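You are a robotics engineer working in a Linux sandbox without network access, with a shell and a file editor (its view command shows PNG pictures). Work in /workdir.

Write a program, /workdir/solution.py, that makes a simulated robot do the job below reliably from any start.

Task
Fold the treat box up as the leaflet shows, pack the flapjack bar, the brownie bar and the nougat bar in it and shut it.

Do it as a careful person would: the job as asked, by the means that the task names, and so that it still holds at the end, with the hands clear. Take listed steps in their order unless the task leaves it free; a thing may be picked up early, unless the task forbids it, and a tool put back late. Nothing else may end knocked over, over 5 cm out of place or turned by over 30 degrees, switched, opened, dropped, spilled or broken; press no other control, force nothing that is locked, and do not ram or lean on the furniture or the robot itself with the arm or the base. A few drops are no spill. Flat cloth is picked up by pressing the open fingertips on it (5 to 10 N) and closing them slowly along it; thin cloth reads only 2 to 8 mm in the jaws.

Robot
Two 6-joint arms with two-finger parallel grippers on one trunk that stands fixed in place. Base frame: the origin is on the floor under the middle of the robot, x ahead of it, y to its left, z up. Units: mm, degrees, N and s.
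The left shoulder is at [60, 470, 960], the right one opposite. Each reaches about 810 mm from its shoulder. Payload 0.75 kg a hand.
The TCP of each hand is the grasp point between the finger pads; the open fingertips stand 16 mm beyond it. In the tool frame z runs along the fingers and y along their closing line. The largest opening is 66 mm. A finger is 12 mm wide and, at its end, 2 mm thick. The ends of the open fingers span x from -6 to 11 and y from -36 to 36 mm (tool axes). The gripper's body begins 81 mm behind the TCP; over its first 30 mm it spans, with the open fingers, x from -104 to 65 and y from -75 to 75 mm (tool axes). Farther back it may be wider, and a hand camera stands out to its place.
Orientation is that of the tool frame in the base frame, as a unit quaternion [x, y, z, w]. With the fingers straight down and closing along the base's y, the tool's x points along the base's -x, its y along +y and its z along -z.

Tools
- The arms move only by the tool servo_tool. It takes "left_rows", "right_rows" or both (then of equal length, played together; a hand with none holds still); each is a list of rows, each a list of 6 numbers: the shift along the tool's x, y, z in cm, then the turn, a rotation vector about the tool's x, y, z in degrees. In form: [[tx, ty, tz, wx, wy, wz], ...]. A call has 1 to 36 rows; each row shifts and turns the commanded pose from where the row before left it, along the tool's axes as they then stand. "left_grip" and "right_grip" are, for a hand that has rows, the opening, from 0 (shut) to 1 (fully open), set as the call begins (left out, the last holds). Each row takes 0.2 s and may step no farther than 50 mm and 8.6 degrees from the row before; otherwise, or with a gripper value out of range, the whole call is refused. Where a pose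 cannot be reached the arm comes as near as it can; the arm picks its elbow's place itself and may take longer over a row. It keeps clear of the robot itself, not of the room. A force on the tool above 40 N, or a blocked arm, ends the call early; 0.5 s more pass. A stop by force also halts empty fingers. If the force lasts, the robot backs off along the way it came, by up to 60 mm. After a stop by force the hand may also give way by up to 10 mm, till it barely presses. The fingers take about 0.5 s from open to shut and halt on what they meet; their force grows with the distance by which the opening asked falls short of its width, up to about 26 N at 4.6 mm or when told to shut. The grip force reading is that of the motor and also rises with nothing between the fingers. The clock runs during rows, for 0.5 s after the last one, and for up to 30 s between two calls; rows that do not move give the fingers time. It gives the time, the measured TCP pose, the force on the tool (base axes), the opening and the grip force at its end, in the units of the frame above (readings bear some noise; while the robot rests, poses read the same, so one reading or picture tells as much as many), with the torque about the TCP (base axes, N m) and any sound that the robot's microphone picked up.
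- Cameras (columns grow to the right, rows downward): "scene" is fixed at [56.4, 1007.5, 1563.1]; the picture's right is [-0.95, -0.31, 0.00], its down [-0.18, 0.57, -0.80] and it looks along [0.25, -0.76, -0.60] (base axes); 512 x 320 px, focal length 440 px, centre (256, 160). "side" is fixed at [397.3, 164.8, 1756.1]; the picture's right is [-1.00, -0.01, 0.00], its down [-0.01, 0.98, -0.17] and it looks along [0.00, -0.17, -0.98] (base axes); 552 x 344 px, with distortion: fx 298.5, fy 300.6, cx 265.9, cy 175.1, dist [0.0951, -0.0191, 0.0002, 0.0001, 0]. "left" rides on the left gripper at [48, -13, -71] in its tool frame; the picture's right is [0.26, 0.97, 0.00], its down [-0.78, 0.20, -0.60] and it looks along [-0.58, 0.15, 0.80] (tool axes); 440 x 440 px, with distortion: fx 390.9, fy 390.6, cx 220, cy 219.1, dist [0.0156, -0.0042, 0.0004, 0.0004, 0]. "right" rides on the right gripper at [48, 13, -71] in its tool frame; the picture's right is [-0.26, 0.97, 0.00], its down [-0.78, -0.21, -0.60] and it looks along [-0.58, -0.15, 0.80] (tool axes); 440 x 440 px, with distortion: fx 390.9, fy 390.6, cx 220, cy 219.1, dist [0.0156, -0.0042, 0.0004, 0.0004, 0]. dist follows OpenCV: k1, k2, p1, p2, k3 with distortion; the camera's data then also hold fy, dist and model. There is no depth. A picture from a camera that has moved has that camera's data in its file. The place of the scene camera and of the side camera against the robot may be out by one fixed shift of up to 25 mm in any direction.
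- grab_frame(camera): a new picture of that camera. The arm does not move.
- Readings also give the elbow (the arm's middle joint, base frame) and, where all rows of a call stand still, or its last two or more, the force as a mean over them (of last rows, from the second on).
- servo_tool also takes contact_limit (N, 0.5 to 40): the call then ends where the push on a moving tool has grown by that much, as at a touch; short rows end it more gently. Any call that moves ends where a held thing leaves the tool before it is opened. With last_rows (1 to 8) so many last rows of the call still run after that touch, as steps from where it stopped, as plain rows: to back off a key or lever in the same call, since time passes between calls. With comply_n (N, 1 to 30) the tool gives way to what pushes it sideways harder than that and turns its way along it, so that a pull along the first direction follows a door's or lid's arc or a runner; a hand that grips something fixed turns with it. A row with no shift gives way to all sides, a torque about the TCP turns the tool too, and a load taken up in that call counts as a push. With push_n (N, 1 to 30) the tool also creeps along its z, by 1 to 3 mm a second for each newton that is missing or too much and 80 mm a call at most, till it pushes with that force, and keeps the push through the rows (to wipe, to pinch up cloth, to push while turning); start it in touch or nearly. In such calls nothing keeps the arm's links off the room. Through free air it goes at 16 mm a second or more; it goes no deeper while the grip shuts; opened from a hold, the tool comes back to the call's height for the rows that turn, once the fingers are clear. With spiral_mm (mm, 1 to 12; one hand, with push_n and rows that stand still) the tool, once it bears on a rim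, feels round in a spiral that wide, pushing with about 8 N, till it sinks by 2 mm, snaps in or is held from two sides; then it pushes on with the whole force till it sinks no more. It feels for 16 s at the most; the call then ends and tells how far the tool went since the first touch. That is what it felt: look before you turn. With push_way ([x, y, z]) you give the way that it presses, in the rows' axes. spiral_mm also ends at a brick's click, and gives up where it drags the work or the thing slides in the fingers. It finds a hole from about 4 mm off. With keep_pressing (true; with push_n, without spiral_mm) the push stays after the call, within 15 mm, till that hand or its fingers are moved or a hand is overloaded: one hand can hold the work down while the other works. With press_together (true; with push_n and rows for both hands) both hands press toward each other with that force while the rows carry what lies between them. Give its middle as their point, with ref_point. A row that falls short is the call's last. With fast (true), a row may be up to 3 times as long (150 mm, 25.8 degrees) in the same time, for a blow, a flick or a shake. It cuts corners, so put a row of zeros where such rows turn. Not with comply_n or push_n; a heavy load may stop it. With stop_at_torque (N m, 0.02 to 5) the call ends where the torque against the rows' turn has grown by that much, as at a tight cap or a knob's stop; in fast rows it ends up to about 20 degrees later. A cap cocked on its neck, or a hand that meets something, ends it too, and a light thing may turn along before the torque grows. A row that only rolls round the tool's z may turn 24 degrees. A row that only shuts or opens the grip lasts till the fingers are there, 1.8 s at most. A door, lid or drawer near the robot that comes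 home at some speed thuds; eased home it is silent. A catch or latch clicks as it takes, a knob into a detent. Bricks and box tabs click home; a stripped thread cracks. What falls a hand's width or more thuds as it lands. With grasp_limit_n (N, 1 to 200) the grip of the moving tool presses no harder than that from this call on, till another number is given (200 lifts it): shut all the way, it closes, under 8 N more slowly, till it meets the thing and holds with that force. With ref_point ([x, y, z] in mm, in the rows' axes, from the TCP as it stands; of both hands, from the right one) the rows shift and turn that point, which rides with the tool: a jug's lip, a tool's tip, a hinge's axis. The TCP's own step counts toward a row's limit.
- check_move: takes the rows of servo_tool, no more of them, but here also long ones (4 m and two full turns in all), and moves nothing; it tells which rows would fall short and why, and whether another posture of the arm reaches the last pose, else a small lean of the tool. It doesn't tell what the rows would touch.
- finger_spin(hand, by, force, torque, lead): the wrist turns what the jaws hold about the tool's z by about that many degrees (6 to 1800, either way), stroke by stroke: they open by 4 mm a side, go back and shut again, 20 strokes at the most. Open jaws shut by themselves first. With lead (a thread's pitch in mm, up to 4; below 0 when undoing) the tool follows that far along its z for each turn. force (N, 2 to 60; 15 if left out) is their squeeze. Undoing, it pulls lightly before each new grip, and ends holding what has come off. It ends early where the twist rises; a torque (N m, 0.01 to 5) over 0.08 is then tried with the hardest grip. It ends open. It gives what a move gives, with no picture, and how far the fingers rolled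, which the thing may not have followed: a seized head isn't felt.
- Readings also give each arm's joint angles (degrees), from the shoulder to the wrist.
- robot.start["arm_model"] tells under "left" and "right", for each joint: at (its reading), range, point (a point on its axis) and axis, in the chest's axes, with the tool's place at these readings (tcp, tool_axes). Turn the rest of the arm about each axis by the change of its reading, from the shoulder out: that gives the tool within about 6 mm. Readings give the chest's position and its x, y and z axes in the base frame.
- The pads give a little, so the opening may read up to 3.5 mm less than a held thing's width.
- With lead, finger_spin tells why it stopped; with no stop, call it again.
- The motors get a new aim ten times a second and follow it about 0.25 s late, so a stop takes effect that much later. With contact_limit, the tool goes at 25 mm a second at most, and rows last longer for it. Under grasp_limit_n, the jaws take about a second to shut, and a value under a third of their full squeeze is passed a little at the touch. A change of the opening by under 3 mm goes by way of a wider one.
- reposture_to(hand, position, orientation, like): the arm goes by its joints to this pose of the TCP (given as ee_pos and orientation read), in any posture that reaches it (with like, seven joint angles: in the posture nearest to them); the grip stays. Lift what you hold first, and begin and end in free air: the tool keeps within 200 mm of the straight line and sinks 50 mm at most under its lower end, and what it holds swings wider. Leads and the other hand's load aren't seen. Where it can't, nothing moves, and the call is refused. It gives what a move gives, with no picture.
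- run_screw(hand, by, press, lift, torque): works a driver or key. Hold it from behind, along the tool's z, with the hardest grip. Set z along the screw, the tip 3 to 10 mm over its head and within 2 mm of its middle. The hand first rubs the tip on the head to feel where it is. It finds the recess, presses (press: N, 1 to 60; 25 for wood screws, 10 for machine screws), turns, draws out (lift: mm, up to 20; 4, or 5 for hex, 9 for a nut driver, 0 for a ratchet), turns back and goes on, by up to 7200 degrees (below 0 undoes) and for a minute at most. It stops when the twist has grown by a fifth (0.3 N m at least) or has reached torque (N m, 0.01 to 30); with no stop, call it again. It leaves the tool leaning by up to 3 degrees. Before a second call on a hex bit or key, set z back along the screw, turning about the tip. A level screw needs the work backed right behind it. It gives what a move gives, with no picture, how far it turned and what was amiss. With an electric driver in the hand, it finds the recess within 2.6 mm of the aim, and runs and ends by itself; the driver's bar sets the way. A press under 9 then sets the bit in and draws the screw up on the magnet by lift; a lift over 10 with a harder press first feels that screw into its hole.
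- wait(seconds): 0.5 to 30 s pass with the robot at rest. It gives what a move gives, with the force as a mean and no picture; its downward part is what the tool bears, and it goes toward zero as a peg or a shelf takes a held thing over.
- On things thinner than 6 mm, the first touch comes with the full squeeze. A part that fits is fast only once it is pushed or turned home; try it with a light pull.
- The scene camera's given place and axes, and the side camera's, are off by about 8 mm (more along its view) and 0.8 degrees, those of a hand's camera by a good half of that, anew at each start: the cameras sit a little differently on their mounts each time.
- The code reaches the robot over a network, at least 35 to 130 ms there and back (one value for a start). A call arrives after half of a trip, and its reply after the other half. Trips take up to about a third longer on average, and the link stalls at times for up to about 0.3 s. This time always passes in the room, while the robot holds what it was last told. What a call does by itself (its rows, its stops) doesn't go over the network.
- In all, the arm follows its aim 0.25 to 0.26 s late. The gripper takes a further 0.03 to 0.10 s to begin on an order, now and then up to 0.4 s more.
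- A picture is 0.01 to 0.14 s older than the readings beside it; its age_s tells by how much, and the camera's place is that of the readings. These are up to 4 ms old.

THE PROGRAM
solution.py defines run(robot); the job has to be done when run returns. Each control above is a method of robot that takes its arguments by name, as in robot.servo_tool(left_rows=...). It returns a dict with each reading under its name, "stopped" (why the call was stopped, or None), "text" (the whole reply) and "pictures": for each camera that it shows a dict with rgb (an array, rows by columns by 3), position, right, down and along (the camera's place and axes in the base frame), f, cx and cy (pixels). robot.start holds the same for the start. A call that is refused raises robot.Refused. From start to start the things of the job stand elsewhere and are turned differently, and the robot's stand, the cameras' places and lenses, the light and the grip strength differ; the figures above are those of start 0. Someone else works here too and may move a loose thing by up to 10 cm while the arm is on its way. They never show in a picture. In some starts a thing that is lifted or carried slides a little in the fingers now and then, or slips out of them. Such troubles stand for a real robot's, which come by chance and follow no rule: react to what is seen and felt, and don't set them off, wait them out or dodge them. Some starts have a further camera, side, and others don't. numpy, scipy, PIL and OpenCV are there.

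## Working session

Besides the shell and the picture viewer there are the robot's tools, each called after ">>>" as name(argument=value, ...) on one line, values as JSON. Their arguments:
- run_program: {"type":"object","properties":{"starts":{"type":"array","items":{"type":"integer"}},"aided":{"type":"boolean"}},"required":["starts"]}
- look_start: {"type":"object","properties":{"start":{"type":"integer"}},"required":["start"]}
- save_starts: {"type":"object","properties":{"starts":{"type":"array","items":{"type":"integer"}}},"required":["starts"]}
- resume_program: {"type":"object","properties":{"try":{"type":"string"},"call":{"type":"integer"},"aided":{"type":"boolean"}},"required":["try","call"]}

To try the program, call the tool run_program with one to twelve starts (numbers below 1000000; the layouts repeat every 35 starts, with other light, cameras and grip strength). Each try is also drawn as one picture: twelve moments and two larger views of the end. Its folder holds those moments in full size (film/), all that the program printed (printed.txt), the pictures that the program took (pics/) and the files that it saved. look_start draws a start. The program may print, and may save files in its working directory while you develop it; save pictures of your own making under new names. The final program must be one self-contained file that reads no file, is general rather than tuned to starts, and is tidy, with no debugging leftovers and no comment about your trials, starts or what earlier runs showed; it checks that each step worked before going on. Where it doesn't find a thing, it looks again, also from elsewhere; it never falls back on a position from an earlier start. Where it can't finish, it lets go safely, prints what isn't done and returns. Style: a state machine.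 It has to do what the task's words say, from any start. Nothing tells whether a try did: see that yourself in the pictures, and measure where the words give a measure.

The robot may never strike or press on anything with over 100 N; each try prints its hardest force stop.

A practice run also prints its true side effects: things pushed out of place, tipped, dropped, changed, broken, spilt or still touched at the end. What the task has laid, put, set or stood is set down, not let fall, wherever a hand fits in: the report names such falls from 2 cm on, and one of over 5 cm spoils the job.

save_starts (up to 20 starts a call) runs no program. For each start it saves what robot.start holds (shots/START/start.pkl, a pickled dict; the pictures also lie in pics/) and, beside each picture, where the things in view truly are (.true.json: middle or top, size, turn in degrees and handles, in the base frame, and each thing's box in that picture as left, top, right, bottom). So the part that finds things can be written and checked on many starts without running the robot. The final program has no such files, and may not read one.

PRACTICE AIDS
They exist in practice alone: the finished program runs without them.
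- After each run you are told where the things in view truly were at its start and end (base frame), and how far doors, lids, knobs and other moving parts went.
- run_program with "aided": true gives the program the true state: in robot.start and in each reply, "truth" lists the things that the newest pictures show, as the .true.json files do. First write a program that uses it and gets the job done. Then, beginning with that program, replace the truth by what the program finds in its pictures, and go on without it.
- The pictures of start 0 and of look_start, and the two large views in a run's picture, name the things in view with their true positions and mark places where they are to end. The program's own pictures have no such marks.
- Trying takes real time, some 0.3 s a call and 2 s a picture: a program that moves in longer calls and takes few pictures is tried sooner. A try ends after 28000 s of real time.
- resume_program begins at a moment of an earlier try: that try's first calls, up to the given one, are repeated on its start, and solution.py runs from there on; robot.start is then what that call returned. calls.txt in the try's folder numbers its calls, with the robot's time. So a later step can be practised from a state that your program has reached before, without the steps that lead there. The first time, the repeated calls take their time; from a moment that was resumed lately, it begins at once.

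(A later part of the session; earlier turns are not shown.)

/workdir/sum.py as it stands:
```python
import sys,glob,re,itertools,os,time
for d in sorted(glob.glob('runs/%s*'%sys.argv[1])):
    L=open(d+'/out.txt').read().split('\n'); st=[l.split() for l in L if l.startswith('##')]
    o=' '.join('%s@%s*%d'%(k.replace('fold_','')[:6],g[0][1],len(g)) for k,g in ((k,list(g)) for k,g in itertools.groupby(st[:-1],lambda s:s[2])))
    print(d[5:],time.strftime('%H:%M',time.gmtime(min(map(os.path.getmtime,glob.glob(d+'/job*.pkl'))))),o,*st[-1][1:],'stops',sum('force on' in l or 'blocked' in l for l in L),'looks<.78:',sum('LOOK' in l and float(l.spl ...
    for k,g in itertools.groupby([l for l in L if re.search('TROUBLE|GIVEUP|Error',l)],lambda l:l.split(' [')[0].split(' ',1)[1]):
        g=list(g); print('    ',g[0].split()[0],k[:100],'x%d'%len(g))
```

>>> run_program(starts=[108,111,97,116,117,118,119,120,121,122], aided=true)

```text
start 108: the program ran to its end; ended at 2084 s after 998 calls; force stops 1, the hardest at 40 N; side effects: none; picture: runs/084_start108/film.png
truly, at the start (base frame, mm): treat box middle [417.0, 235.0, 742.0], turned 18.0 degrees; flapjack bar middle [399.0, -23.0, 750.0], turned -167.0 degrees; treat box inside top [417.0, 236.0, 743.0], turned 18.0 degrees; brownie bar middle [568.0, -5.0, 750.0], turned -160.0 degrees; nougat bar middle [588.0, -110.0, 749.0], turned -131.0 degrees; treat box left side middle [303.0, 197.0, 742.0], turned to 0.0 degrees (shut 90.0, open 0.0); treat box left back ear middle [268.0, 302.0, 742.0], turned to 0.0 degrees (shut 90.0, open 0.0); treat box back wall middle [383.0, 340.0, 742.0], turned to 0.5 degrees (shut 90.0, open 0.0); treat box left front ear middle [338.0, 90.0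, 742.0], turned to 0.2 degrees (shut 90.0, open 0.0); treat box front wall middle [452.0, 129.0, 742.0], turned to 0.1 degrees (shut 90.0, open 0.0); treat box wall top middle [460.0, 103.0, 742.0], turned to 0.1 degrees (shut 90.0, open 0.0); treat box inner wall middle [469.0, 78.0, 742.0], turned to 0.1 degrees (shut 90.0, open 0.0); treat box right side middle [532.0, 272.0, 742.0], turned to -0.0 degrees (shut 90.0, open 0.0); treat box left lid wing middle [244.0, 409.0, 744.0], turned to -0.0 degrees (shut 90.0, open 0.0); treat box lid middle [350.0, 440.0, 744.0], turned to 0.9 degrees (shut 90.0, open 0.0); treat box right back ear middle [497.0, 377.0, 742.0], turned to -0.0 degrees (shut 90.0, open 0.0)
truly, at the end (base frame, mm): treat box middle [402.0, 29.0, 741.0], turned 1.0 degrees; flapjack bar middle [344.0, 39.0, 753.0], turned 91.0 degrees; treat box inside top [402.0, 31.0, 743.0], turned 1.0 degrees; brownie bar middle [406.0, 32.0, 753.0], turned -89.0 degrees; nougat bar middle [461.0, 34.0, 752.0], turned -90.0 degrees; thumb screw middle [465.0, 615.0, 763.0], turned 90.0 degrees; treat box right back ear middle [471.0, 113.0, 766.0], turned to 89.4 degrees (shut 90.0, open 0.0); treat box back wall middle [401.0, 117.0, 766.0], turned to 87.5 degrees (shut 90.0, open 0.0); box leaflet middle [761.0, 169.0, 873.0], turned -87.0 degrees; second light switch rocker middle [886.0, -363.0, 1193.0], turned to 7.0 degrees (shut -7.0, open 7.0); light switch rocker middle [886.0, -336.0, 1193.0], turned to 7.0 degrees (shut -7.0, open 7.0); treat box left back ear middle [332.0, 112.0, 766.0], turned to 89.4 degrees (shut 90.0, open 0.0); treat box wall top middle [403.0, -54.0, 789.0], turned to 93.5 degrees (shut 90.0, open 0.0); treat box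 right front ear middle [470.0, -54.0, 766.0], turned to 89.6 degrees (shut 90.0, open 0.0); parts pad middle [465.0, 690.0, 750.0], turned -90.0 degrees; treat box front wall middle [403.0, -58.0, 766.0], turned to 89.4 degrees (shut 90.0, open 0.0)
truly, parts that move: treat box left side turns from 90 (shut) to 0 (open) degrees: 0 at the start, 0 to 144.4 on the way, 89.8 at the end; treat box left back ear turns from 90 (shut) to 0 (open) degrees: 0 at the start, -23.4 to 152 on the way, 89.4 at the end; treat box back wall turns from 90 (shut) to 0 (open) degrees: 0.5 at the start, -1.4 to 90.5 on the way, 87.5 at the end; treat box left front ear turns from 90 (shut) to 0 (open) degrees: 0.2 at the start, -23.4 to 142.9 on the way, 89.6 at the end; treat box front wall turns from 90 (shut) to 0 (open) degrees: 0.1 at the start, -0.1 to 90.7 on the way, 89.4 at the end; treat box wall top turns from 90 (shut) to 0 (open) degrees: 0.1 at the start, -0.1 to 98 on the way, 93.5 at the end; treat box inner wall turns from 90 (shut) to 0 (open) degrees: 0.1 at the start, -0 to 109.3 on the way, 85.7 at the end; treat box right side turns from 90 (shut) to 0 (open) degrees: -0 at the start, -0 to 146.3 on the way, 89.8 at the end

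start 111: the program ran to its end; ended at 1854 s after 865 calls; force stops 0; side effects: none; picture: runs/084_start111/film.png
truly, at the start (base frame, mm): treat box middle [427.0, 19.0, 742.0], turned -9.0 degrees; flapjack bar middle [282.0, -266.0, 750.0], turned -82.0 degrees; treat box inside top [427.0, 21.0, 743.0], turned -9.0 degrees; brownie bar middle [388.0, -225.0, 750.0], turned -32.0 degrees; nougat bar middle [520.0, -246.0, 749.0], turned 100.0 degrees; treat box left side middle [308.0, 39.0, 742.0], turned to -0.0 degrees (shut 90.0, open 0.0); treat box left front ear middle [290.0, -72.0, 742.0], turned to 0.0 degrees (shut 90.0, open 0.0); treat box front wall middle [409.0, -90.0, 742.0], turned to 0.0 degrees (shut 90.0, open 0.0); treat box left back ear middle [326.0, 147.0, 742.0], turned to -0.0 degrees (shut 90.0, open 0.0); treat box wall top middle [404.0, -117.0, 742.0], turned to 0.0 degrees (shut 90.0, open 0.0); treat box inner wall middle [400.0, -144.0, 742.0], turned to 0.0 degrees (shut 90.0, open 0.0); treat box back wall middle [445.0, 128.0, 742.0], turned to -0.1 degrees (shut 90.0, open 0.0); treat box right side middle [546.0, -1.0, 742.0], turned to -0.0 degrees (shut 90.0, open 0.0); treat box left lid wing middle [354.0, 253.0, 741.0], turned to 0.0 degrees (shut 90.0, open 0.0); treat box right front ear middle [528.0, -112.0, 742.0], turned to 0.0 degrees (shut 90.0, open 0.0); treat box lid middle [462.0, 232.0, 741.0], turned to 0.1 degrees (shut 90.0, open 0.0)
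truly, at the end (base frame, mm): treat box middle [406.0, 11.0, 741.0], turned 1.0 degrees; flapjack bar middle [346.0, 18.0, 753.0], turned -88.0 degrees; treat box inside top [406.0, 13.0, 743.0], turned 1.0 degrees; brownie bar middle [408.0, 17.0, 753.0], turned -89.0 degrees; nougat bar middle [465.0, 17.0, 752.0], turned 89.0 degrees; thumb screw middle [475.0, 465.0, 763.0], turned 90.0 degrees; thumb screw middle [415.0, 465.0, 763.0], turned 90.0 degrees; parts pad middle [415.0, 540.0, 750.0], turned -90.0 degrees; camera cover middle [443.0, 570.0, 755.0], turned -90.0 degrees; face plate middle [340.0, 570.0, 761.0], turned -90.0 degrees; treat box right back ear middle [474.0, 96.0, 766.0], turned to 89.4 degrees (shut 90.0, open 0.0); treat box back wall middle [404.0, 99.0, 766.0], turned to 87.5 degrees (shut 90.0, open 0.0); treat box wall top middle [408.0, -73.0, 789.0], turned to 93.3 degrees (shut 90.0, open 0.0); treat box right front ear middle [475.0, -71.0, 766.0], turned to 89.6 degrees (shut 90.0, open 0.0); treat box front wall middle [408.0, -76.0, 766.0], turned to 89.4 degrees (shut 90.0, open 0.0); treat box inner wall middle [408.0, -69.0, 766.0], turned to 85.8 degrees (shut 90.0, open 0.0)
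truly, parts that move: treat box left side turns from 90 (shut) to 0 (open) degrees: -0 at the start, -0 to 146.7 on the way, 89.8 at the end; treat box left front ear turns from 90 (shut) to 0 (open) degrees: 0 at the start, -26.2 to 143.2 on the way, 89.6 at the end; treat box front wall turns from 90 (shut) to 0 (open) degrees: 0 at the start, 0 to 90.9 on the way, 89.4 at the end; treat box left back ear turns from 90 (shut) to 0 (open) degrees: -0 at the start, -26.2 to 153.8 on the way, 89.4 at the end; treat box wall top turns from 90 (shut) to 0 (open) degrees: 0 at the start, 0 to 97.5 on the way, 93.3 at the end; treat box inner wall turns from 90 (shut) to 0 (open) degrees: 0 at the start, -0.1 to 109.8 on the way, 85.8 at the end; treat box back wall turns from 90 (shut) to 0 (open) degrees: -0.1 at the start, -0.4 to 90.5 on the way, 87.5 at the end; treat box right side turns from 90 (shut) to 0 (open) degrees: -0 at the start, -0 to 144.1 on the way, 89.8 at the end

start 97: the program ran to its end; ended at 1931 s after 910 calls; force stops 0; side effects: none; picture: runs/084_start97/film.png
truly, at the start (base frame, mm): treat box middle [447.0, 51.0, 741.0], turned 0.0 degrees; flapjack bar middle [320.0, -190.0, 750.0], turned -71.0 degrees; treat box inside top [447.0, 52.0, 743.0], turned 0.0 degrees; brownie bar middle [450.0, -221.0, 750.0], turned -124.0 degrees; nougat bar middle [565.0, -273.0, 749.0], turned -108.0 degrees; treat box left side middle [326.0, 51.0, 741.0], turned to 0.0 degrees (shut 90.0, open 0.0); treat box left front ear middle [325.0, -61.0, 741.0], turned to -0.0 degrees (shut 90.0, open 0.0); treat box left back ear middle [327.0, 161.0, 741.0], turned to 0.0 degrees (shut 90.0, open 0.0); treat box front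 wall middle [446.0, -60.0, 741.0], turned to -0.0 degrees (shut 90.0, open 0.0); treat box back wall middle [447.0, 161.0, 741.0], turned to -0.0 degrees (shut 90.0, open 0.0); treat box wall top middle [446.0, -88.0, 741.0], turned to -0.0 degrees (shut 90.0, open 0.0); treat box inner wall middle [446.0, -114.0, 741.0], turned to 0.0 degrees (shut 90.0, open 0.0); treat box right side middle [567.0, 50.0, 741.0], turned to 0.0 degrees (shut 90.0, open 0.0); treat box left lid wing middle [337.0, 271.0, 741.0], turned to 0.0 degrees (shut 90.0, open 0.0); treat box lid middle [448.0, 267.0, 741.0], turned to 0.0 degrees (shut 90.0, open 0.0); treat box right front ear middle [566.0, -63.0, 741.0], turned to -0.0 degrees (shut 90.0, open 0.0)
truly, at the end (base frame, mm): treat box middle [407.0, 16.0, 741.0], turned 1.0 degrees; flapjack bar middle [348.0, 23.0, 753.0], turned -90.0 degrees; treat box inside top [407.0, 18.0, 743.0], turned 1.0 degrees; brownie bar middle [411.0, 24.0, 753.0], turned -89.0 degrees; nougat bar middle [467.0, 24.0, 752.0], turned -90.0 degrees; thumb screw middle [465.0, 465.0, 763.0], turned 90.0 degrees; thumb screw middle [525.0, 465.0, 763.0], turned 90.0 degrees; parts pad middle [465.0, 540.0, 750.0], turned -90.0 degrees; camera cover middle [493.0, 570.0, 755.0], turned -90.0 degrees; face plate middle [390.0, 570.0, 761.0], turned -90.0 degrees; treat box right back ear middle [476.0, 100.0, 766.0], turned to 89.4 degrees (shut 90.0, open 0.0); treat box back wall middle [406.0, 104.0, 766.0], turned to 87.5 degrees (shut 90.0, open 0.0); treat box wall top middle [408.0, -67.0, 789.0], turned to 93.6 degrees (shut 90.0, open 0.0); treat box right front ear middle [475.0, -66.0, 766.0], turned to 89.6 degrees (shut 90.0, open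 0.0); treat box left back ear middle [337.0, 99.0, 766.0], turned to 89.6 degrees (shut 90.0, open 0.0); treat box front wall middle [408.0, -71.0, 766.0], turned to 89.4 degrees (shut 90.0, open 0.0)
truly, parts that move: treat box left side turns from 90 (shut) to 0 (open) degrees: 0 at the start, 0 to 144.7 on the way, 89.8 at the end; treat box left front ear turns from 90 (shut) to 0 (open) degrees: -0 at the start, -24.1 to 146.1 on the way, 89.6 at the end; treat box left back ear turns from 90 (shut) to 0 (open) degrees: 0 at the start, -24.1 to 155.7 on the way, 89.6 at the end; treat box front wall turns from 90 (shut) to 0 (open) degrees: -0 at the start, -0.1 to 90.6 on the way, 89.4 at the end; treat box back wall turns from 90 (shut) to 0 (open) degrees: -0 at the start, -0.4 to 90.6 on the way, 87.5 at the end; treat box wall top turns from 90 (shut) to 0 (open) degrees: -0 at the start, -0 to 97.8 on the way, 93.6 at the end; treat box inner wall turns from 90 (shut) to 0 (open) degrees: 0 at the start, -0.1 to 108.4 on the way, 85.6 at the end; treat box right side turns from 90 (shut) to 0 (open) degrees: 0 at the start, 0 to 147.7 on the way, 89.8 at the end

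start 116: the program ran to its end; ended at 2055 s after 988 calls; force stops 1, the hardest at 40 N; side effects: none; picture: runs/084_start116/film.png
truly, at the start (base frame, mm): treat box middle [295.0, 109.0, 742.0], turned 7.0 degrees; flapjack bar middle [484.0, -106.0, 750.0], turned -42.0 degrees; treat box inside top [295.0, 111.0, 743.0], turned 7.0 degrees; brownie bar middle [459.0, -222.0, 750.0], turned -167.0 degrees; nougat bar middle [335.0, -168.0, 749.0], turned 178.0 degrees; treat box right side middle [415.0, 125.0, 742.0], turned to -0.0 degrees (shut 90.0, open 0.0); treat box front wall middle [310.0, -1.0, 742.0], turned to 0.0 degrees (shut 90.0, open 0.0); treat box back wall middle [281.0, 219.0, 742.0], turned to -0.1 degrees (shut 90.0, open 0.0); treat box right front ear middle [429.0, 13.0, 742.0], turned to 0.0 degrees (shut 90.0, open 0.0); treat box wall top middle [313.0, -28.0, 742.0], turned to 0.0 degrees (shut 90.0, open 0.0); treat box right back ear middle [400.0, 234.0, 742.0], turned to -0.0 degrees (shut 90.0, open 0.0); treat box left side middle [176.0, 94.0, 742.0], turned to -0.0 degrees (shut 90.0, open 0.0); treat box inner wall middle [317.0, -54.0, 742.0], turned to 0.0 degrees (shut 90.0, open 0.0); treat box left front ear middle [190.0, -18.0, 742.0], turned to 0.0 degrees (shut 90.0, open 0.0); treat box left back ear middle [161.0, 203.0, 742.0], turned to -0.0 degrees (shut 90.0, open 0.0); treat box lid middle [267.0, 324.0, 741.0], turned to 0.1 degrees (shut 90.0, open 0.0)
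truly, at the end (base frame, mm): treat box middle [410.0, 28.0, 741.0], turned 2.0 degrees; flapjack bar middle [351.0, 34.0, 753.0], turned -88.0 degrees; treat box inside top [410.0, 30.0, 743.0], turned 2.0 degrees; brownie bar middle [411.0, 33.0, 753.0], turned -88.0 degrees; nougat bar middle [466.0, 33.0, 752.0], turned -88.0 degrees; thumb screw middle [425.0, 515.0, 763.0], turned 90.0 degrees; thumb screw middle [365.0, 515.0, 763.0], turned 90.0 degrees; treat box right back ear middle [477.0, 113.0, 766.0], turned to 89.4 degrees (shut 90.0, open 0.0); parts pad middle [365.0, 590.0, 750.0], turned -90.0 degrees; treat box back wall middle [407.0, 115.0, 766.0], turned to 87.5 degrees (shut 90.0, open 0.0); camera cover middle [393.0, 620.0, 755.0], turned -90.0 degrees; box leaflet middle [671.0, 102.0, 873.0], turned -91.0 degrees; treat box left back ear middle [338.0, 109.0, 766.0], turned to 89.4 degrees (shut 90.0, open 0.0); treat box wall top middle [412.0, -56.0, 789.0], turned to 93.6 degrees (shut 90.0, open 0.0); treat box right front ear middle [480.0, -53.0, 766.0], turned to 89.6 degrees (shut 90.0, open 0.0); treat box front wall middle [412.0, -59.0, 766.0], turned to 89.4 degrees (shut 90.0, open 0.0)
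truly, parts that move: treat box right side turns from 90 (shut) to 0 (open) degrees: -0 at the start, -0 to 146.3 on the way, 89.8 at the end; treat box front wall turns from 90 (shut) to 0 (open) degrees: 0 at the start, -0.1 to 90.6 on the way, 89.4 at the end; treat box back wall turns from 90 (shut) to 0 (open) degrees: -0.1 at the start, -0.4 to 90.5 on the way, 87.5 at the end; treat box right front ear turns from 90 (shut) to 0 (open) degrees: 0 at the start, -27.9 to 152.7 on the way, 89.6 at the end; treat box wall top turns from 90 (shut) to 0 (open) degrees: 0 at the start, 0 to 98.3 on the way, 93.6 at the end; treat box right back ear turns from 90 (shut) to 0 (open) degrees: -0 at the start, -27.9 to 153.9 on the way, 89.4 at the end; treat box left side turns from 90 (shut) to 0 (open) degrees: -0 at the start, -0 to 146.4 on the way, 89.8 at the end; treat box inner wall turns from 90 (shut) to 0 (open) degrees: 0 at the start, -0.1 to 106.9 on the way, 85.5 at the end

start 117: the program ran to its end; ended at 2379 s after 1140 calls; force stops 1, the hardest at 40 N; side effects: none; picture: runs/084_start117/film.png
truly, at the start (base frame, mm): treat box middle [475.0, 251.0, 742.0], turned -14.0 degrees; flapjack bar middle [356.0, -125.0, 750.0], turned 160.0 degrees; treat box inside top [475.0, 253.0, 743.0], turned -14.0 degrees; brownie bar middle [563.0, 14.0, 750.0], turned 25.0 degrees; nougat bar middle [498.0, -97.0, 749.0], turned 27.0 degrees; treat box left back ear middle [385.0, 387.0, 742.0], turned to 0.0 degrees (shut 90.0, open 0.0); treat box back wall middle [502.0, 359.0, 742.0], turned to -0.0 degrees (shut 90.0, open 0.0); treat box left side middle [358.0, 280.0, 742.0], turned to -0.0 degrees (shut 90.0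, open 0.0); treat box inner wall middle [435.0, 91.0, 742.0], turned to 0.0 degrees (shut 90.0, open 0.0); treat box left lid wing middle [421.0, 491.0, 742.0], turned to 0.0 degrees (shut 90.0, open 0.0); treat box lid middle [527.0, 461.0, 741.0], turned to 0.0 degrees (shut 90.0, open 0.0); treat box wall top middle [442.0, 117.0, 742.0], turned to -0.0 degrees (shut 90.0, open 0.0); treat box right back ear middle [619.0, 329.0, 742.0], turned to 0.0 degrees (shut 90.0, open 0.0); treat box front wall middle [448.0, 144.0, 742.0], turned to -0.1 degrees (shut 90.0, open 0.0); treat box left front ear middle [331.0, 171.0, 742.0], turned to -0.0 degrees (shut 90.0, open 0.0); treat box right side middle [592.0, 222.0, 742.0], turned to -0.0 degrees (shut 90.0, open 0.0)
truly, at the end (base frame, mm): treat box middle [400.0, 48.0, 741.0], turned 0.0 degrees; flapjack bar middle [340.0, 59.0, 753.0], turned 90.0 degrees; treat box inside top [400.0, 50.0, 743.0], turned 0.0 degrees; brownie bar middle [399.0, 54.0, 753.0], turned 90.0 degrees; nougat bar middle [457.0, 52.0, 752.0], turned 89.0 degrees; box leaflet middle [765.0, 237.0, 873.0], turned -88.0 degrees; treat box right back ear middle [469.0, 132.0, 766.0], turned to 89.6 degrees (shut 90.0, open 0.0); treat box back wall middle [400.0, 136.0, 766.0], turned to 87.5 degrees (shut 90.0, open 0.0); thumb screw middle [465.0, 665.0, 763.0], turned 90.0 degrees; thumb screw middle [525.0, 665.0, 763.0], turned 90.0 degrees; treat box lid middle [400.0, 55.0, 786.0], turned to 94.8 degrees (shut 90.0, open 0.0); treat box right lid wing middle [491.0, 53.0, 767.0], turned to 93.0 degrees (shut 90.0, open 0.0); treat box right side middle [496.0, 48.0, 766.0], turned to 89.8 degrees (shut 90.0, open 0.0);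 treat box wall top middle [400.0, -35.0, 789.0], turned to 93.4 degrees (shut 90.0, open 0.0)
truly, parts that move: treat box left back ear turns from 90 (shut) to 0 (open) degrees: 0 at the start, -23.6 to 148.5 on the way, 89.4 at the end; treat box back wall turns from 90 (shut) to 0 (open) degrees: -0 at the start, -1.3 to 90.5 on the way, 87.5 at the end; treat box left side turns from 90 (shut) to 0 (open) degrees: -0 at the start, -0 to 144.4 on the way, 89.8 at the end; treat box inner wall turns from 90 (shut) to 0 (open) degrees: 0 at the start, -0.1 to 107.5 on the way, 85.7 at the end; treat box left lid wing turns from 90 (shut) to 0 (open) degrees: 0 at the start, 0 to 166.1 on the way, 96.9 at the end; treat box lid turns from 90 (shut) to 0 (open) degrees: 0 at the start, -0.6 to 94.8 on the way, 94.8 at the end; treat box wall top turns from 90 (shut) to 0 (open) degrees: -0 at the start, -0.1 to 98.4 on the way, 93.4 at the end; treat box right back ear turns from 90 (shut) to 0 (open) degrees: 0 at the start, -27.9 to 155.8 on the way, 89.6 at the end

start 118: the program ran to its end; ended at 2069 s after 982 calls; force stops 0; side effects: none; picture: runs/084_start118/film.png
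truly, at the start (base frame, mm): treat box middle [409.0, 116.0, 741.0], turned 11.0 degrees; flapjack bar middle [328.0, -247.0, 750.0], turned -174.0 degrees; treat box inside top [409.0, 118.0, 743.0], turned 11.0 degrees; brownie bar middle [605.0, -205.0, 750.0], turned -111.0 degrees; nougat bar middle [360.0, -160.0, 749.0], turned 146.0 degrees; treat box left side middle [291.0, 93.0, 741.0], turned to 0.0 degrees (shut 90.0, open 0.0); treat box left back ear middle [270.0, 201.0, 741.0], turned to 0.0 degrees (shut 90.0, open 0.0); treat box left front ear middle [313.0, -18.0, 741.0], turned to -0.0 degrees (shut 90.0, open 0.0); treat box back wall middle [388.0, 225.0, 741.0], turned to -0.0 degrees (shut 90.0, open 0.0); treat box front wall middle [431.0, 8.0, 741.0], turned to -0.0 degrees (shut 90.0, open 0.0); treat box wall top middle [436.0, -19.0, 741.0], turned to -0.0 degrees (shut 90.0, open 0.0); treat box inner wall middle [442.0, -46.0, 741.0], turned to 0.0 degrees (shut 90.0, open 0.0); treat box right side middle [528.0, 140.0, 741.0], turned to 0.0 degrees (shut 90.0, open 0.0); treat box left lid wing middle [258.0, 310.0, 741.0], turned to 0.0 degrees (shut 90.0, open 0.0); treat box lid middle [367.0, 328.0, 741.0], turned to 0.0 degrees (shut 90.0, open 0.0); treat box right back ear middle [506.0, 248.0, 741.0], turned to 0.0 degrees (shut 90.0, open 0.0)
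truly, at the end (base frame, mm): treat box middle [396.0, 25.0, 741.0], turned 1.0 degrees; flapjack bar middle [338.0, 26.0, 753.0], turned 90.0 degrees; treat box inside top [396.0, 26.0, 743.0], turned 1.0 degrees; brownie bar middle [400.0, 29.0, 753.0], turned -89.0 degrees; nougat bar middle [456.0, 32.0, 752.0], turned 91.0 degrees; thumb screw middle [475.0, 515.0, 763.0], turned 90.0 degrees; thumb screw middle [415.0, 515.0, 763.0], turned 90.0 degrees; parts pad middle [415.0, 590.0, 750.0], turned -90.0 degrees; camera cover middle [443.0, 620.0, 755.0], turned -90.0 degrees; treat box right back ear middle [465.0, 109.0, 766.0], turned to 89.4 degrees (shut 90.0, open 0.0); box leaflet middle [701.0, 129.0, 873.0], turned -88.0 degrees; treat box back wall middle [395.0, 112.0, 766.0], turned to 87.5 degrees (shut 90.0, open 0.0); face plate middle [340.0, 620.0, 761.0], turned -90.0 degrees; treat box wall top middle [397.0, -59.0, 789.0], turned to 93.6 degrees (shut 90.0, open 0.0); treat box left back ear middle [326.0, 107.0, 766.0], turned to 89.4 degrees (shut 90.0, open 0.0); treat box right front ear middle [464.0, -58.0, 766.0], turned to 89.6 degrees (shut 90.0, open 0.0)
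truly, parts that move: treat box left side turns from 90 (shut) to 0 (open) degrees: 0 at the start, 0 to 146.6 on the way, 89.8 at the end; treat box left back ear turns from 90 (shut) to 0 (open) degrees: 0 at the start, -27.9 to 150.5 on the way, 89.4 at the end; treat box left front ear turns from 90 (shut) to 0 (open) degrees: -0 at the start, -27.9 to 142.8 on the way, 89.6 at the end; treat box back wall turns from 90 (shut) to 0 (open) degrees: -0 at the start, -0.3 to 90.5 on the way, 87.5 at the end; treat box front wall turns from 90 (shut) to 0 (open) degrees: -0 at the start, -0.1 to 90.6 on the way, 89.4 at the end; treat box wall top turns from 90 (shut) to 0 (open) degrees: -0 at the start, -0 to 98.5 on the way, 93.6 at the end; treat box inner wall turns from 90 (shut) to 0 (open) degrees: 0 at the start, -0.1 to 109.7 on the way, 85.5 at the end; treat box right side turns from 90 (shut) to 0 (open) degrees: 0 at the start, 0 to 149.3 on the way, 89.8 at the end

start 119: the program ran to its end; ended at 1891 s after 905 calls; force stops 1, the hardest at 40 N; side effects: none; picture: runs/084_start119/film.png
truly, at the start (base frame, mm): treat box middle [433.0, 76.0, 741.0], turned 14.0 degrees; flapjack bar middle [312.0, -230.0, 750.0], turned -88.0 degrees; treat box inside top [433.0, 77.0, 743.0], turned 14.0 degrees; brownie bar middle [421.0, -257.0, 750.0], turned 89.0 degrees; nougat bar middle [629.0, -224.0, 749.0], turned -50.0 degrees; treat box left back ear middle [289.0, 153.0, 741.0], turned to 0.0 degrees (shut 90.0, open 0.0); treat box left side middle [316.0, 46.0, 741.0], turned to 0.0 degrees (shut 90.0, open 0.0); treat box back wall middle [406.0, 183.0, 741.0], turned to -0.0 degrees (shut 90.0, open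 0.0); treat box left front ear middle [344.0, -63.0, 741.0], turned to -0.0 degrees (shut 90.0, open 0.0); treat box inner wall middle [474.0, -84.0, 741.0], turned to 0.0 degrees (shut 90.0, open 0.0); treat box wall top middle [467.0, -58.0, 741.0], turned to -0.0 degrees (shut 90.0, open 0.0); treat box left lid wing middle [272.0, 261.0, 741.0], turned to 0.0 degrees (shut 90.0, open 0.0); treat box front wall middle [461.0, -32.0, 741.0], turned to -0.0 degrees (shut 90.0, open 0.0); treat box lid middle [380.0, 285.0, 741.0], turned to 0.0 degrees (shut 90.0, open 0.0); treat box right back ear middle [523.0, 212.0, 741.0], turned to 0.0 degrees (shut 90.0, open 0.0); treat box right side middle [550.0, 105.0, 741.0], turned to 0.0 degrees (shut 90.0, open 0.0)
truly, at the end (base frame, mm): treat box middle [412.0, 7.0, 741.0], turned 0.0 degrees; flapjack bar middle [354.0, 16.0, 753.0], turned -91.0 degrees; treat box inside top [412.0, 9.0, 743.0], turned 0.0 degrees; brownie bar middle [412.0, 17.0, 753.0], turned 90.0 degrees; nougat bar middle [471.0, 7.0, 752.0], turned 90.0 degrees; thumb screw middle [465.0, 465.0, 763.0], turned 90.0 degrees; thumb screw middle [525.0, 465.0, 763.0], turned 90.0 degrees; parts pad middle [465.0, 540.0, 750.0], turned -90.0 degrees; camera cover middle [493.0, 570.0, 755.0], turned -90.0 degrees; face plate middle [390.0, 570.0, 761.0], turned -90.0 degrees; treat box right back ear middle [482.0, 90.0, 766.0], turned to 89.4 degrees (shut 90.0, open 0.0); treat box wall top middle [411.0, -77.0, 789.0], turned to 92.3 degrees (shut 90.0, open 0.0); treat box back wall middle [412.0, 95.0, 766.0], turned to 87.8 degrees (shut 90.0, open 0.0); treat box right front ear middle [478.0, -77.0, 766.0], turned to 89.6 degrees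 (shut 90.0, open 0.0); treat box front wall middle [411.0, -80.0, 766.0], turned to 89.4 degrees (shut 90.0, open 0.0); treat box inner wall middle [411.0, -73.0, 766.0], turned to 86.9 degrees (shut 90.0, open 0.0)
truly, parts that move: treat box left back ear turns from 90 (shut) to 0 (open) degrees: 0 at the start, -17.2 to 146.6 on the way, 89.4 at the end; treat box left side turns from 90 (shut) to 0 (open) degrees: 0 at the start, 0 to 142.5 on the way, 89.6 at the end; treat box back wall turns from 90 (shut) to 0 (open) degrees: -0 at the start, -1.4 to 90.5 on the way, 87.8 at the end; treat box left front ear turns from 90 (shut) to 0 (open) degrees: -0 at the start, -17.2 to 146.8 on the way, 89.6 at the end; treat box inner wall turns from 90 (shut) to 0 (open) degrees: 0 at the start, -0.1 to 108.8 on the way, 86.9 at the end; treat box wall top turns from 90 (shut) to 0 (open) degrees: -0 at the start, -0 to 96.4 on the way, 92.3 at the end; treat box left lid wing turns from 90 (shut) to 0 (open) degrees: 0 at the start, 0 to 162.1 on the way, 94.2 at the end; treat box front wall turns from 90 (shut) to 0 (open) degrees: -0 at the start, -0.1 to 91.4 on the way, 89.4 at the end

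start 120: the program ran to its end; ended at 1973 s after 897 calls; force stops 0; side effects: none; picture: runs/084_start120/film.png
truly, at the start (base frame, mm): treat box middle [357.0, 87.0, 741.0], turned 21.0 degrees; flapjack bar middle [355.0, -266.0, 750.0], turned -157.0 degrees; treat box inside top [356.0, 89.0, 743.0], turned 21.0 degrees; brownie bar middle [300.0, -151.0, 750.0], turned 106.0 degrees; nougat bar middle [497.0, -241.0, 749.0], turned -110.0 degrees; treat box back wall middle [317.0, 190.0, 741.0], turned to -0.0 degrees (shut 90.0, open 0.0); treat box left side middle [244.0, 44.0, 741.0], turned to 0.0 degrees (shut 90.0, open 0.0); treat box left back ear middle [205.0, 147.0, 741.0], turned to 0.0 degrees (shut 90.0, open 0.0); treat box right side middle [470.0, 130.0, 741.0], turned to 0.0 degrees (shut 90.0, open 0.0); treat box front wall middle [397.0, -16.0, 741.0], turned to -0.0 degrees (shut 90.0, open 0.0); treat box right back ear middle [430.0, 233.0, 741.0], turned to 0.0 degrees (shut 90.0, open 0.0); treat box wall top middle [406.0, -42.0, 741.0], turned to -0.0 degrees (shut 90.0, open 0.0); treat box lid middle [280.0, 289.0, 741.0], turned to -0.0 degrees (shut 90.0, open 0.0); treat box left front ear middle [285.0, -61.0, 741.0], turned to -0.0 degrees (shut 90.0, open 0.0); treat box right front ear middle [510.0, 25.0, 741.0], turned to -0.0 degrees (shut 90.0, open 0.0); treat box inner wall middle [416.0, -67.0, 741.0], turned to -0.0 degrees (shut 90.0, open 0.0)
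truly, at the end (base frame, mm): treat box middle [412.0, 24.0, 742.0], turned 1.0 degrees; flapjack bar middle [355.0, -266.0, 750.0], turned -157.0 degrees; treat box inside top [412.0, 26.0, 743.0], turned 1.0 degrees; brownie bar middle [288.0, -182.0, 750.0], turned 166.0 degrees; nougat bar middle [497.0, -241.0, 749.0], turned -110.0 degrees; thumb screw middle [475.0, 515.0, 763.0], turned 90.0 degrees; treat box lid flap middle [409.0, 340.0, 748.0], turned to 20.3 degrees (shut 90.0, open 0.0); treat box right lid wing middle [501.0, 245.0, 760.0], turned to 93.7 degrees (shut 90.0, open 0.0); thumb screw middle [415.0, 515.0, 763.0], turned 90.0 degrees; treat box lid middle [410.0, 240.0, 741.0], turned to 0.0 degrees (shut 90.0, open 0.0); treat box left lid wing middle [320.0, 243.0, 760.0], turned to 96.5 degrees (shut 90.0, open 0.0); parts pad middle [415.0, 590.0, 750.0], turned -90.0 degrees; camera cover middle [443.0, 620.0, 755.0], turned -90.0 degrees; treat box right back ear middle [481.0, 109.0, 766.0], turned to 87.2 degrees (shut 90.0, open 0.0); treat box back wall middle [411.0, 135.0, 741.0], turned to -0.0 degrees (shut 90.0, open 0.0); face plate middle [340.0, 620.0, 761.0], turned -90.0 degrees
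truly, parts that move: treat box back wall turns from 90 (shut) to 0 (open) degrees: -0 at the start, -0.3 to 0.4 on the way, -0 at the end; treat box left side turns from 90 (shut) to 0 (open) degrees: 0 at the start, 0 to 142.9 on the way, 89.2 at the end; treat box left back ear turns from 90 (shut) to 0 (open) degrees: 0 at the start, -19.6 to 150.1 on the way, 87 at the end; treat box right side turns from 90 (shut) to 0 (open) degrees: 0 at the start, 0 to 144.8 on the way, 89.2 at the end; treat box front wall turns from 90 (shut) to 0 (open) degrees: -0 at the start, -0 to 91.2 on the way, 89.4 at the end; treat box right back ear turns from 90 (shut) to 0 (open) degrees: 0 at the start, -24.1 to 150.7 on the way, 87.2 at the end; treat box wall top turns from 90 (shut) to 0 (open) degrees: -0 at the start, -0 to 97.7 on the way, 90.1 at the end; treat box lid turns from 90 (shut) to 0 (open) degrees: -0 at the start, -0.4 to 0.2 on the way, 0 at the end
Giving up on lifting the lid. Not done: fold back, pack bars, shut box, check box.

start 121: the program ran to its end; ended at 1822 s after 864 calls; force stops 0; side effects: none; picture: runs/084_start121/film.png
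truly, at the start (base frame, mm): treat box middle [397.0, 82.0, 741.0], turned 1.0 degrees; flapjack bar middle [308.0, -290.0, 750.0], turned -77.0 degrees; treat box inside top [397.0, 84.0, 743.0], turned 1.0 degrees; brownie bar middle [475.0, -217.0, 750.0], turned 81.0 degrees; nougat bar middle [589.0, -154.0, 749.0], turned -155.0 degrees; treat box left side middle [276.0, 81.0, 741.0], turned to 0.0 degrees (shut 90.0, open 0.0); treat box front wall middle [398.0, -29.0, 741.0], turned to -0.0 degrees (shut 90.0, open 0.0); treat box back wall middle [396.0, 193.0, 741.0], turned to -0.0 degrees (shut 90.0, open 0.0); treat box left front ear middle [277.0, -31.0, 741.0], turned to -0.0 degrees (shut 90.0, open 0.0); treat box left back ear middle [275.0, 191.0, 741.0], turned to 0.0 degrees (shut 90.0, open 0.0); treat box wall top middle [398.0, -56.0, 741.0], turned to -0.0 degrees (shut 90.0, open 0.0); treat box inner wall middle [398.0, -83.0, 741.0], turned to 0.0 degrees (shut 90.0, open 0.0); treat box right side middle [517.0, 83.0, 741.0], turned to 0.0 degrees (shut 90.0, open 0.0); treat box right front ear middle [518.0, -29.0, 741.0], turned to -0.0 degrees (shut 90.0, open 0.0); treat box right back ear middle [516.0, 193.0, 741.0], turned to 0.0 degrees (shut 90.0, open 0.0); treat box lid middle [395.0, 298.0, 741.0], turned to 0.0 degrees (shut 90.0, open 0.0)
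truly, at the end (base frame, mm): treat box middle [399.0, 4.0, 741.0], turned 0.0 degrees; flapjack bar middle [341.0, 13.0, 753.0], turned -89.0 degrees; treat box inside top [399.0, 6.0, 743.0], turned 0.0 degrees; brownie bar middle [401.0, 9.0, 753.0], turned 90.0 degrees; nougat bar middle [460.0, 9.0, 752.0], turned -90.0 degrees; thumb screw middle [465.0, 465.0, 763.0], turned 90.0 degrees; thumb screw middle [525.0, 465.0, 763.0], turned 90.0 degrees; parts pad middle [465.0, 540.0, 750.0], turned -90.0 degrees; camera cover middle [493.0, 570.0, 755.0], turned -90.0 degrees; face plate middle [390.0, 570.0, 761.0], turned -90.0 degrees; box leaflet middle [734.0, 151.0, 873.0], turned -84.0 degrees; treat box right back ear middle [468.0, 88.0, 766.0], turned to 89.4 degrees (shut 90.0, open 0.0); treat box wall top middle [399.0, -79.0, 789.0], turned to 93.4 degrees (shut 90.0, open 0.0); treat box back wall middle [398.0, 92.0, 766.0], turned to 87.5 degrees (shut 90.0, open 0.0); treat box right front ear middle [467.0, -79.0, 766.0], turned to 89.6 degrees (shut 90.0, open 0.0); treat box front wall middle [399.0, -83.0, 766.0], turned to 89.4 degrees (shut 90.0, open 0.0)
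truly, parts that move: treat box left side turns from 90 (shut) to 0 (open) degrees: 0 at the start, 0 to 144.6 on the way, 89.8 at the end; treat box front wall turns from 90 (shut) to 0 (open) degrees: -0 at the start, -0 to 90.7 on the way, 89.4 at the end; treat box back wall turns from 90 (shut) to 0 (open) degrees: -0 at the start, -0.2 to 90.5 on the way, 87.5 at the end; treat box left front ear turns from 90 (shut) to 0 (open) degrees: -0 at the start, -23.7 to 145.3 on the way, 89.6 at the end; treat box left back ear turns from 90 (shut) to 0 (open) degrees: 0 at the start, -23.6 to 151.5 on the way, 89.4 at the end; treat box wall top turns from 90 (shut) to 0 (open) degrees: -0 at the start, -0 to 97.6 on the way, 93.4 at the end; treat box inner wall turns from 90 (shut) to 0 (open) degrees: 0 at the start, 0 to 109.1 on the way, 85.8 at the end; treat box right side turns from 90 (shut) to 0 (open) degrees: 0 at the start, 0 to 147 on the way, 89.8 at the end

start 122: the program ran to its end; ended at 2130 s after 950 calls; force stops 0; side effects: none; picture: runs/084_start122/film.png
truly, at the start (base frame, mm): treat box middle [335.0, 99.0, 742.0], turned 5.0 degrees; flapjack bar middle [346.0, -196.0, 750.0], turned -80.0 degrees; treat box inside top [335.0, 100.0, 743.0], turned 5.0 degrees; brownie bar middle [639.0, -293.0, 750.0], turned 86.0 degrees; nougat bar middle [434.0, -169.0, 749.0], turned 77.0 degrees; treat box left side middle [215.0, 89.0, 742.0], turned to 0.0 degrees (shut 90.0, open 0.0); treat box front wall middle [344.0, -12.0, 742.0], turned to 0.1 degrees (shut 90.0, open 0.0); treat box left front ear middle [224.0, -23.0, 742.0], turned to 0.2 degrees (shut 90.0, open 0.0); treat box wall top middle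 [346.0, -39.0, 742.0], turned to 0.0 degrees (shut 90.0, open 0.0); treat box inner wall middle [349.0, -66.0, 742.0], turned to 0.0 degrees (shut 90.0, open 0.0); treat box back wall middle [325.0, 209.0, 742.0], turned to 0.5 degrees (shut 90.0, open 0.0); treat box left back ear middle [205.0, 198.0, 742.0], turned to 0.0 degrees (shut 90.0, open 0.0); treat box right side middle [455.0, 109.0, 742.0], turned to -0.0 degrees (shut 90.0, open 0.0); treat box right front ear middle [464.0, -3.0, 742.0], turned to 0.1 degrees (shut 90.0, open 0.0); treat box right back ear middle [446.0, 219.0, 742.0], turned to 0.0 degrees (shut 90.0, open 0.0); treat box lid middle [317.0, 314.0, 744.0], turned to 0.9 degrees (shut 90.0, open 0.0)
truly, at the end (base frame, mm): treat box middle [385.0, 23.0, 741.0], turned 1.0 degrees; flapjack bar middle [326.0, 25.0, 753.0], turned -89.0 degrees; treat box inside top [385.0, 25.0, 743.0], turned 1.0 degrees; brownie bar middle [388.0, 28.0, 753.0], turned 91.0 degrees; nougat bar middle [445.0, 25.0, 752.0], turned -90.0 degrees; thumb screw middle [475.0, 465.0, 763.0], turned 90.0 degrees; thumb screw middle [415.0, 465.0, 763.0], turned 90.0 degrees; parts pad middle [415.0, 540.0, 750.0], turned -90.0 degrees; camera cover middle [443.0, 570.0, 755.0], turned -90.0 degrees; face plate middle [340.0, 570.0, 761.0], turned -90.0 degrees; light switch rocker middle [836.0, -486.0, 1193.0], turned to 7.0 degrees (shut -7.0, open 7.0); second light switch rocker middle [836.0, -513.0, 1193.0], turned to 7.0 degrees (shut -7.0, open 7.0); treat box right back ear middle [453.0, 108.0, 766.0], turned to 89.4 degrees (shut 90.0, open 0.0); treat box back wall middle [383.0, 111.0, 766.0], turned to 87.5 degrees (shut 90.0, open 0.0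); treat box wall top middle [386.0, -61.0, 789.0], turned to 93.6 degrees (shut 90.0, open 0.0); treat box right front ear middle [454.0, -59.0, 766.0], turned to 89.6 degrees (shut 90.0, open 0.0)
truly, parts that move: treat box left side turns from 90 (shut) to 0 (open) degrees: 0 at the start, 0 to 140.1 on the way, 89.7 at the end; treat box front wall turns from 90 (shut) to 0 (open) degrees: 0.1 at the start, -0.1 to 90.6 on the way, 89.4 at the end; treat box left front ear turns from 90 (shut) to 0 (open) degrees: 0.2 at the start, -11.3 to 146.4 on the way, 89.6 at the end; treat box wall top turns from 90 (shut) to 0 (open) degrees: 0 at the start, 0 to 97.8 on the way, 93.6 at the end; treat box inner wall turns from 90 (shut) to 0 (open) degrees: 0 at the start, 0 to 109.6 on the way, 85.5 at the end; treat box back wall turns from 90 (shut) to 0 (open) degrees: 0.5 at the start, -0.2 to 90.5 on the way, 87.5 at the end; treat box left back ear turns from 90 (shut) to 0 (open) degrees: 0 at the start, -11.3 to 151 on the way, 89.4 at the end; treat box right side turns from 90 (shut) to 0 (open) degrees: -0 at the start, -0 to 148.6 on the way, 89.8 at the end
In find_bars: the brownie bar is not to be seen.
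In find_bars: the brownie bar is not to be seen.
In find_bars: the brownie bar is not to be seen.
In find_bars: the brownie bar is not to be seen.
```

```bash
cd /workdir; R=$(ls runs | tail -1 | cut -c1-3); python3 sum.py $R
```

```text
084_start108 03:12 survey@0*1 find_b@84*1 clear_@105*5 sides@183*12 ears@441*5 square@508*3 close_@542*2 press_@593*1 lid_ed@598*11 back@818*4 pack_b@867*4 shut_b@944*2 check_@985*1 END 998 done real 1891 cpu 56 stops 1 looks<.78: 4
084_start111 03:13 survey@0*1 find_b@68*1 clear_@78*2 sides@95*10 ears@305*5 square@371*3 close_@409*2 press_@462*1 lid_ed@467*12 back@697*3 pack_b@732*5 shut_b@827*2 check_@857*1 END 865 done real 1566 cpu 41 stops 0 looks<.78: 0
084_start116 03:12 survey@0*1 find_b@77*1 clear_@88*3 sides@125*12 ears@371*6 square@454*3 close_@490*2 press_@539*1 lid_ed@544*13 back@809*4 pack_b@859*4 shut_b@949*2 check_@980*1 END 988 done real 1838 cpu 47 stops 1 looks<.78: 2
084_start117 03:12 survey@0*1 find_b@68*1 clear_@79*6 sides@166*16 ears@489*5 square@556*3 close_@594*3 press_@673*1 lid_ed@678*14 back@966*4 pack_b@1020*4 shut_b@1092*2 check_@1133*1 END 1140 done real 2086 cpu 57 stops 1 looks<.78: 7
084_start118 03:12 survey@0*1 find_b@76*1 clear_@94*3 sides@126*15 ears@428*5 square@497*3 close_@536*2 press_@592*1 lid_ed@597*11 back@819*4 pack_b@868*4 shut_b@944*2 check_@974*1 END 982 done real 1823 cpu 46 stops 0 looks<.78: 0
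084_start119 03:12 survey@0*1 find_b@78*1 clear_@97*2 sides@114*12 ears@355*6 square@440*4 close_@495*2 press_@548*1 lid_ed@553*11 back@761*3 pack_b@796*4 shut_b@867*2 check_@897*1 END 905 done real 1681 cpu 41 stops 1 looks<.78: 0
084_start120 03:12 survey@0*1 find_b@83*1 clear_@99*3 sides@130*13 ears@395*5 square@462*3 close_@501*3 press_@574*1 lid_ed@579*10 back@801*6 END 897 done real 1763 cpu 46 stops 0 looks<.78: 3
     896 GIVEUP lifting the lid x1
084_start121 03:13 survey@0*1 find_b@67*1 clear_@82*2 sides@98*11 ears@318*5 square@388*3 close_@426*2 press_@488*1 lid_ed@493*10 back@692*3 pack_b@733*4 shut_b@822*2 check_@859*1 END 864 done real 1534 cpu 43 stops 0 looks<.78: 5
084_start122 03:12 survey@0*1 find_b@80*1 recove@96*1 find_b@98*1 recove@113*1 find_b@115*1 recove@130*1 find_b@132*1 recove@147*1 find_b@149*1 clear_@173*4 sides@226*9 ears@403*6 square@490*3 close_@528*2 press_@581*1 lid_ed@587*11 back@789*4 pack_b@840*4 shut_b@911*2 check_@942*1 END 950 done real 1846 cpu 48 stops 0 looks<.78: 0
     96 TROUBLE the brownie bar is not to be seen x4
084_start97 03:12 survey@0*1 find_b@70*1 clear_@81*3 sides@118*11 ears@335*5 square@405*4 close_@461*3 press_@532*1 lid_ed@537*11 back@746*4 pack_b@797*4 shut_b@872*2 check_@902*1 END 910 done real 1708 cpu 42 stops 0 looks<.78: 0
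```

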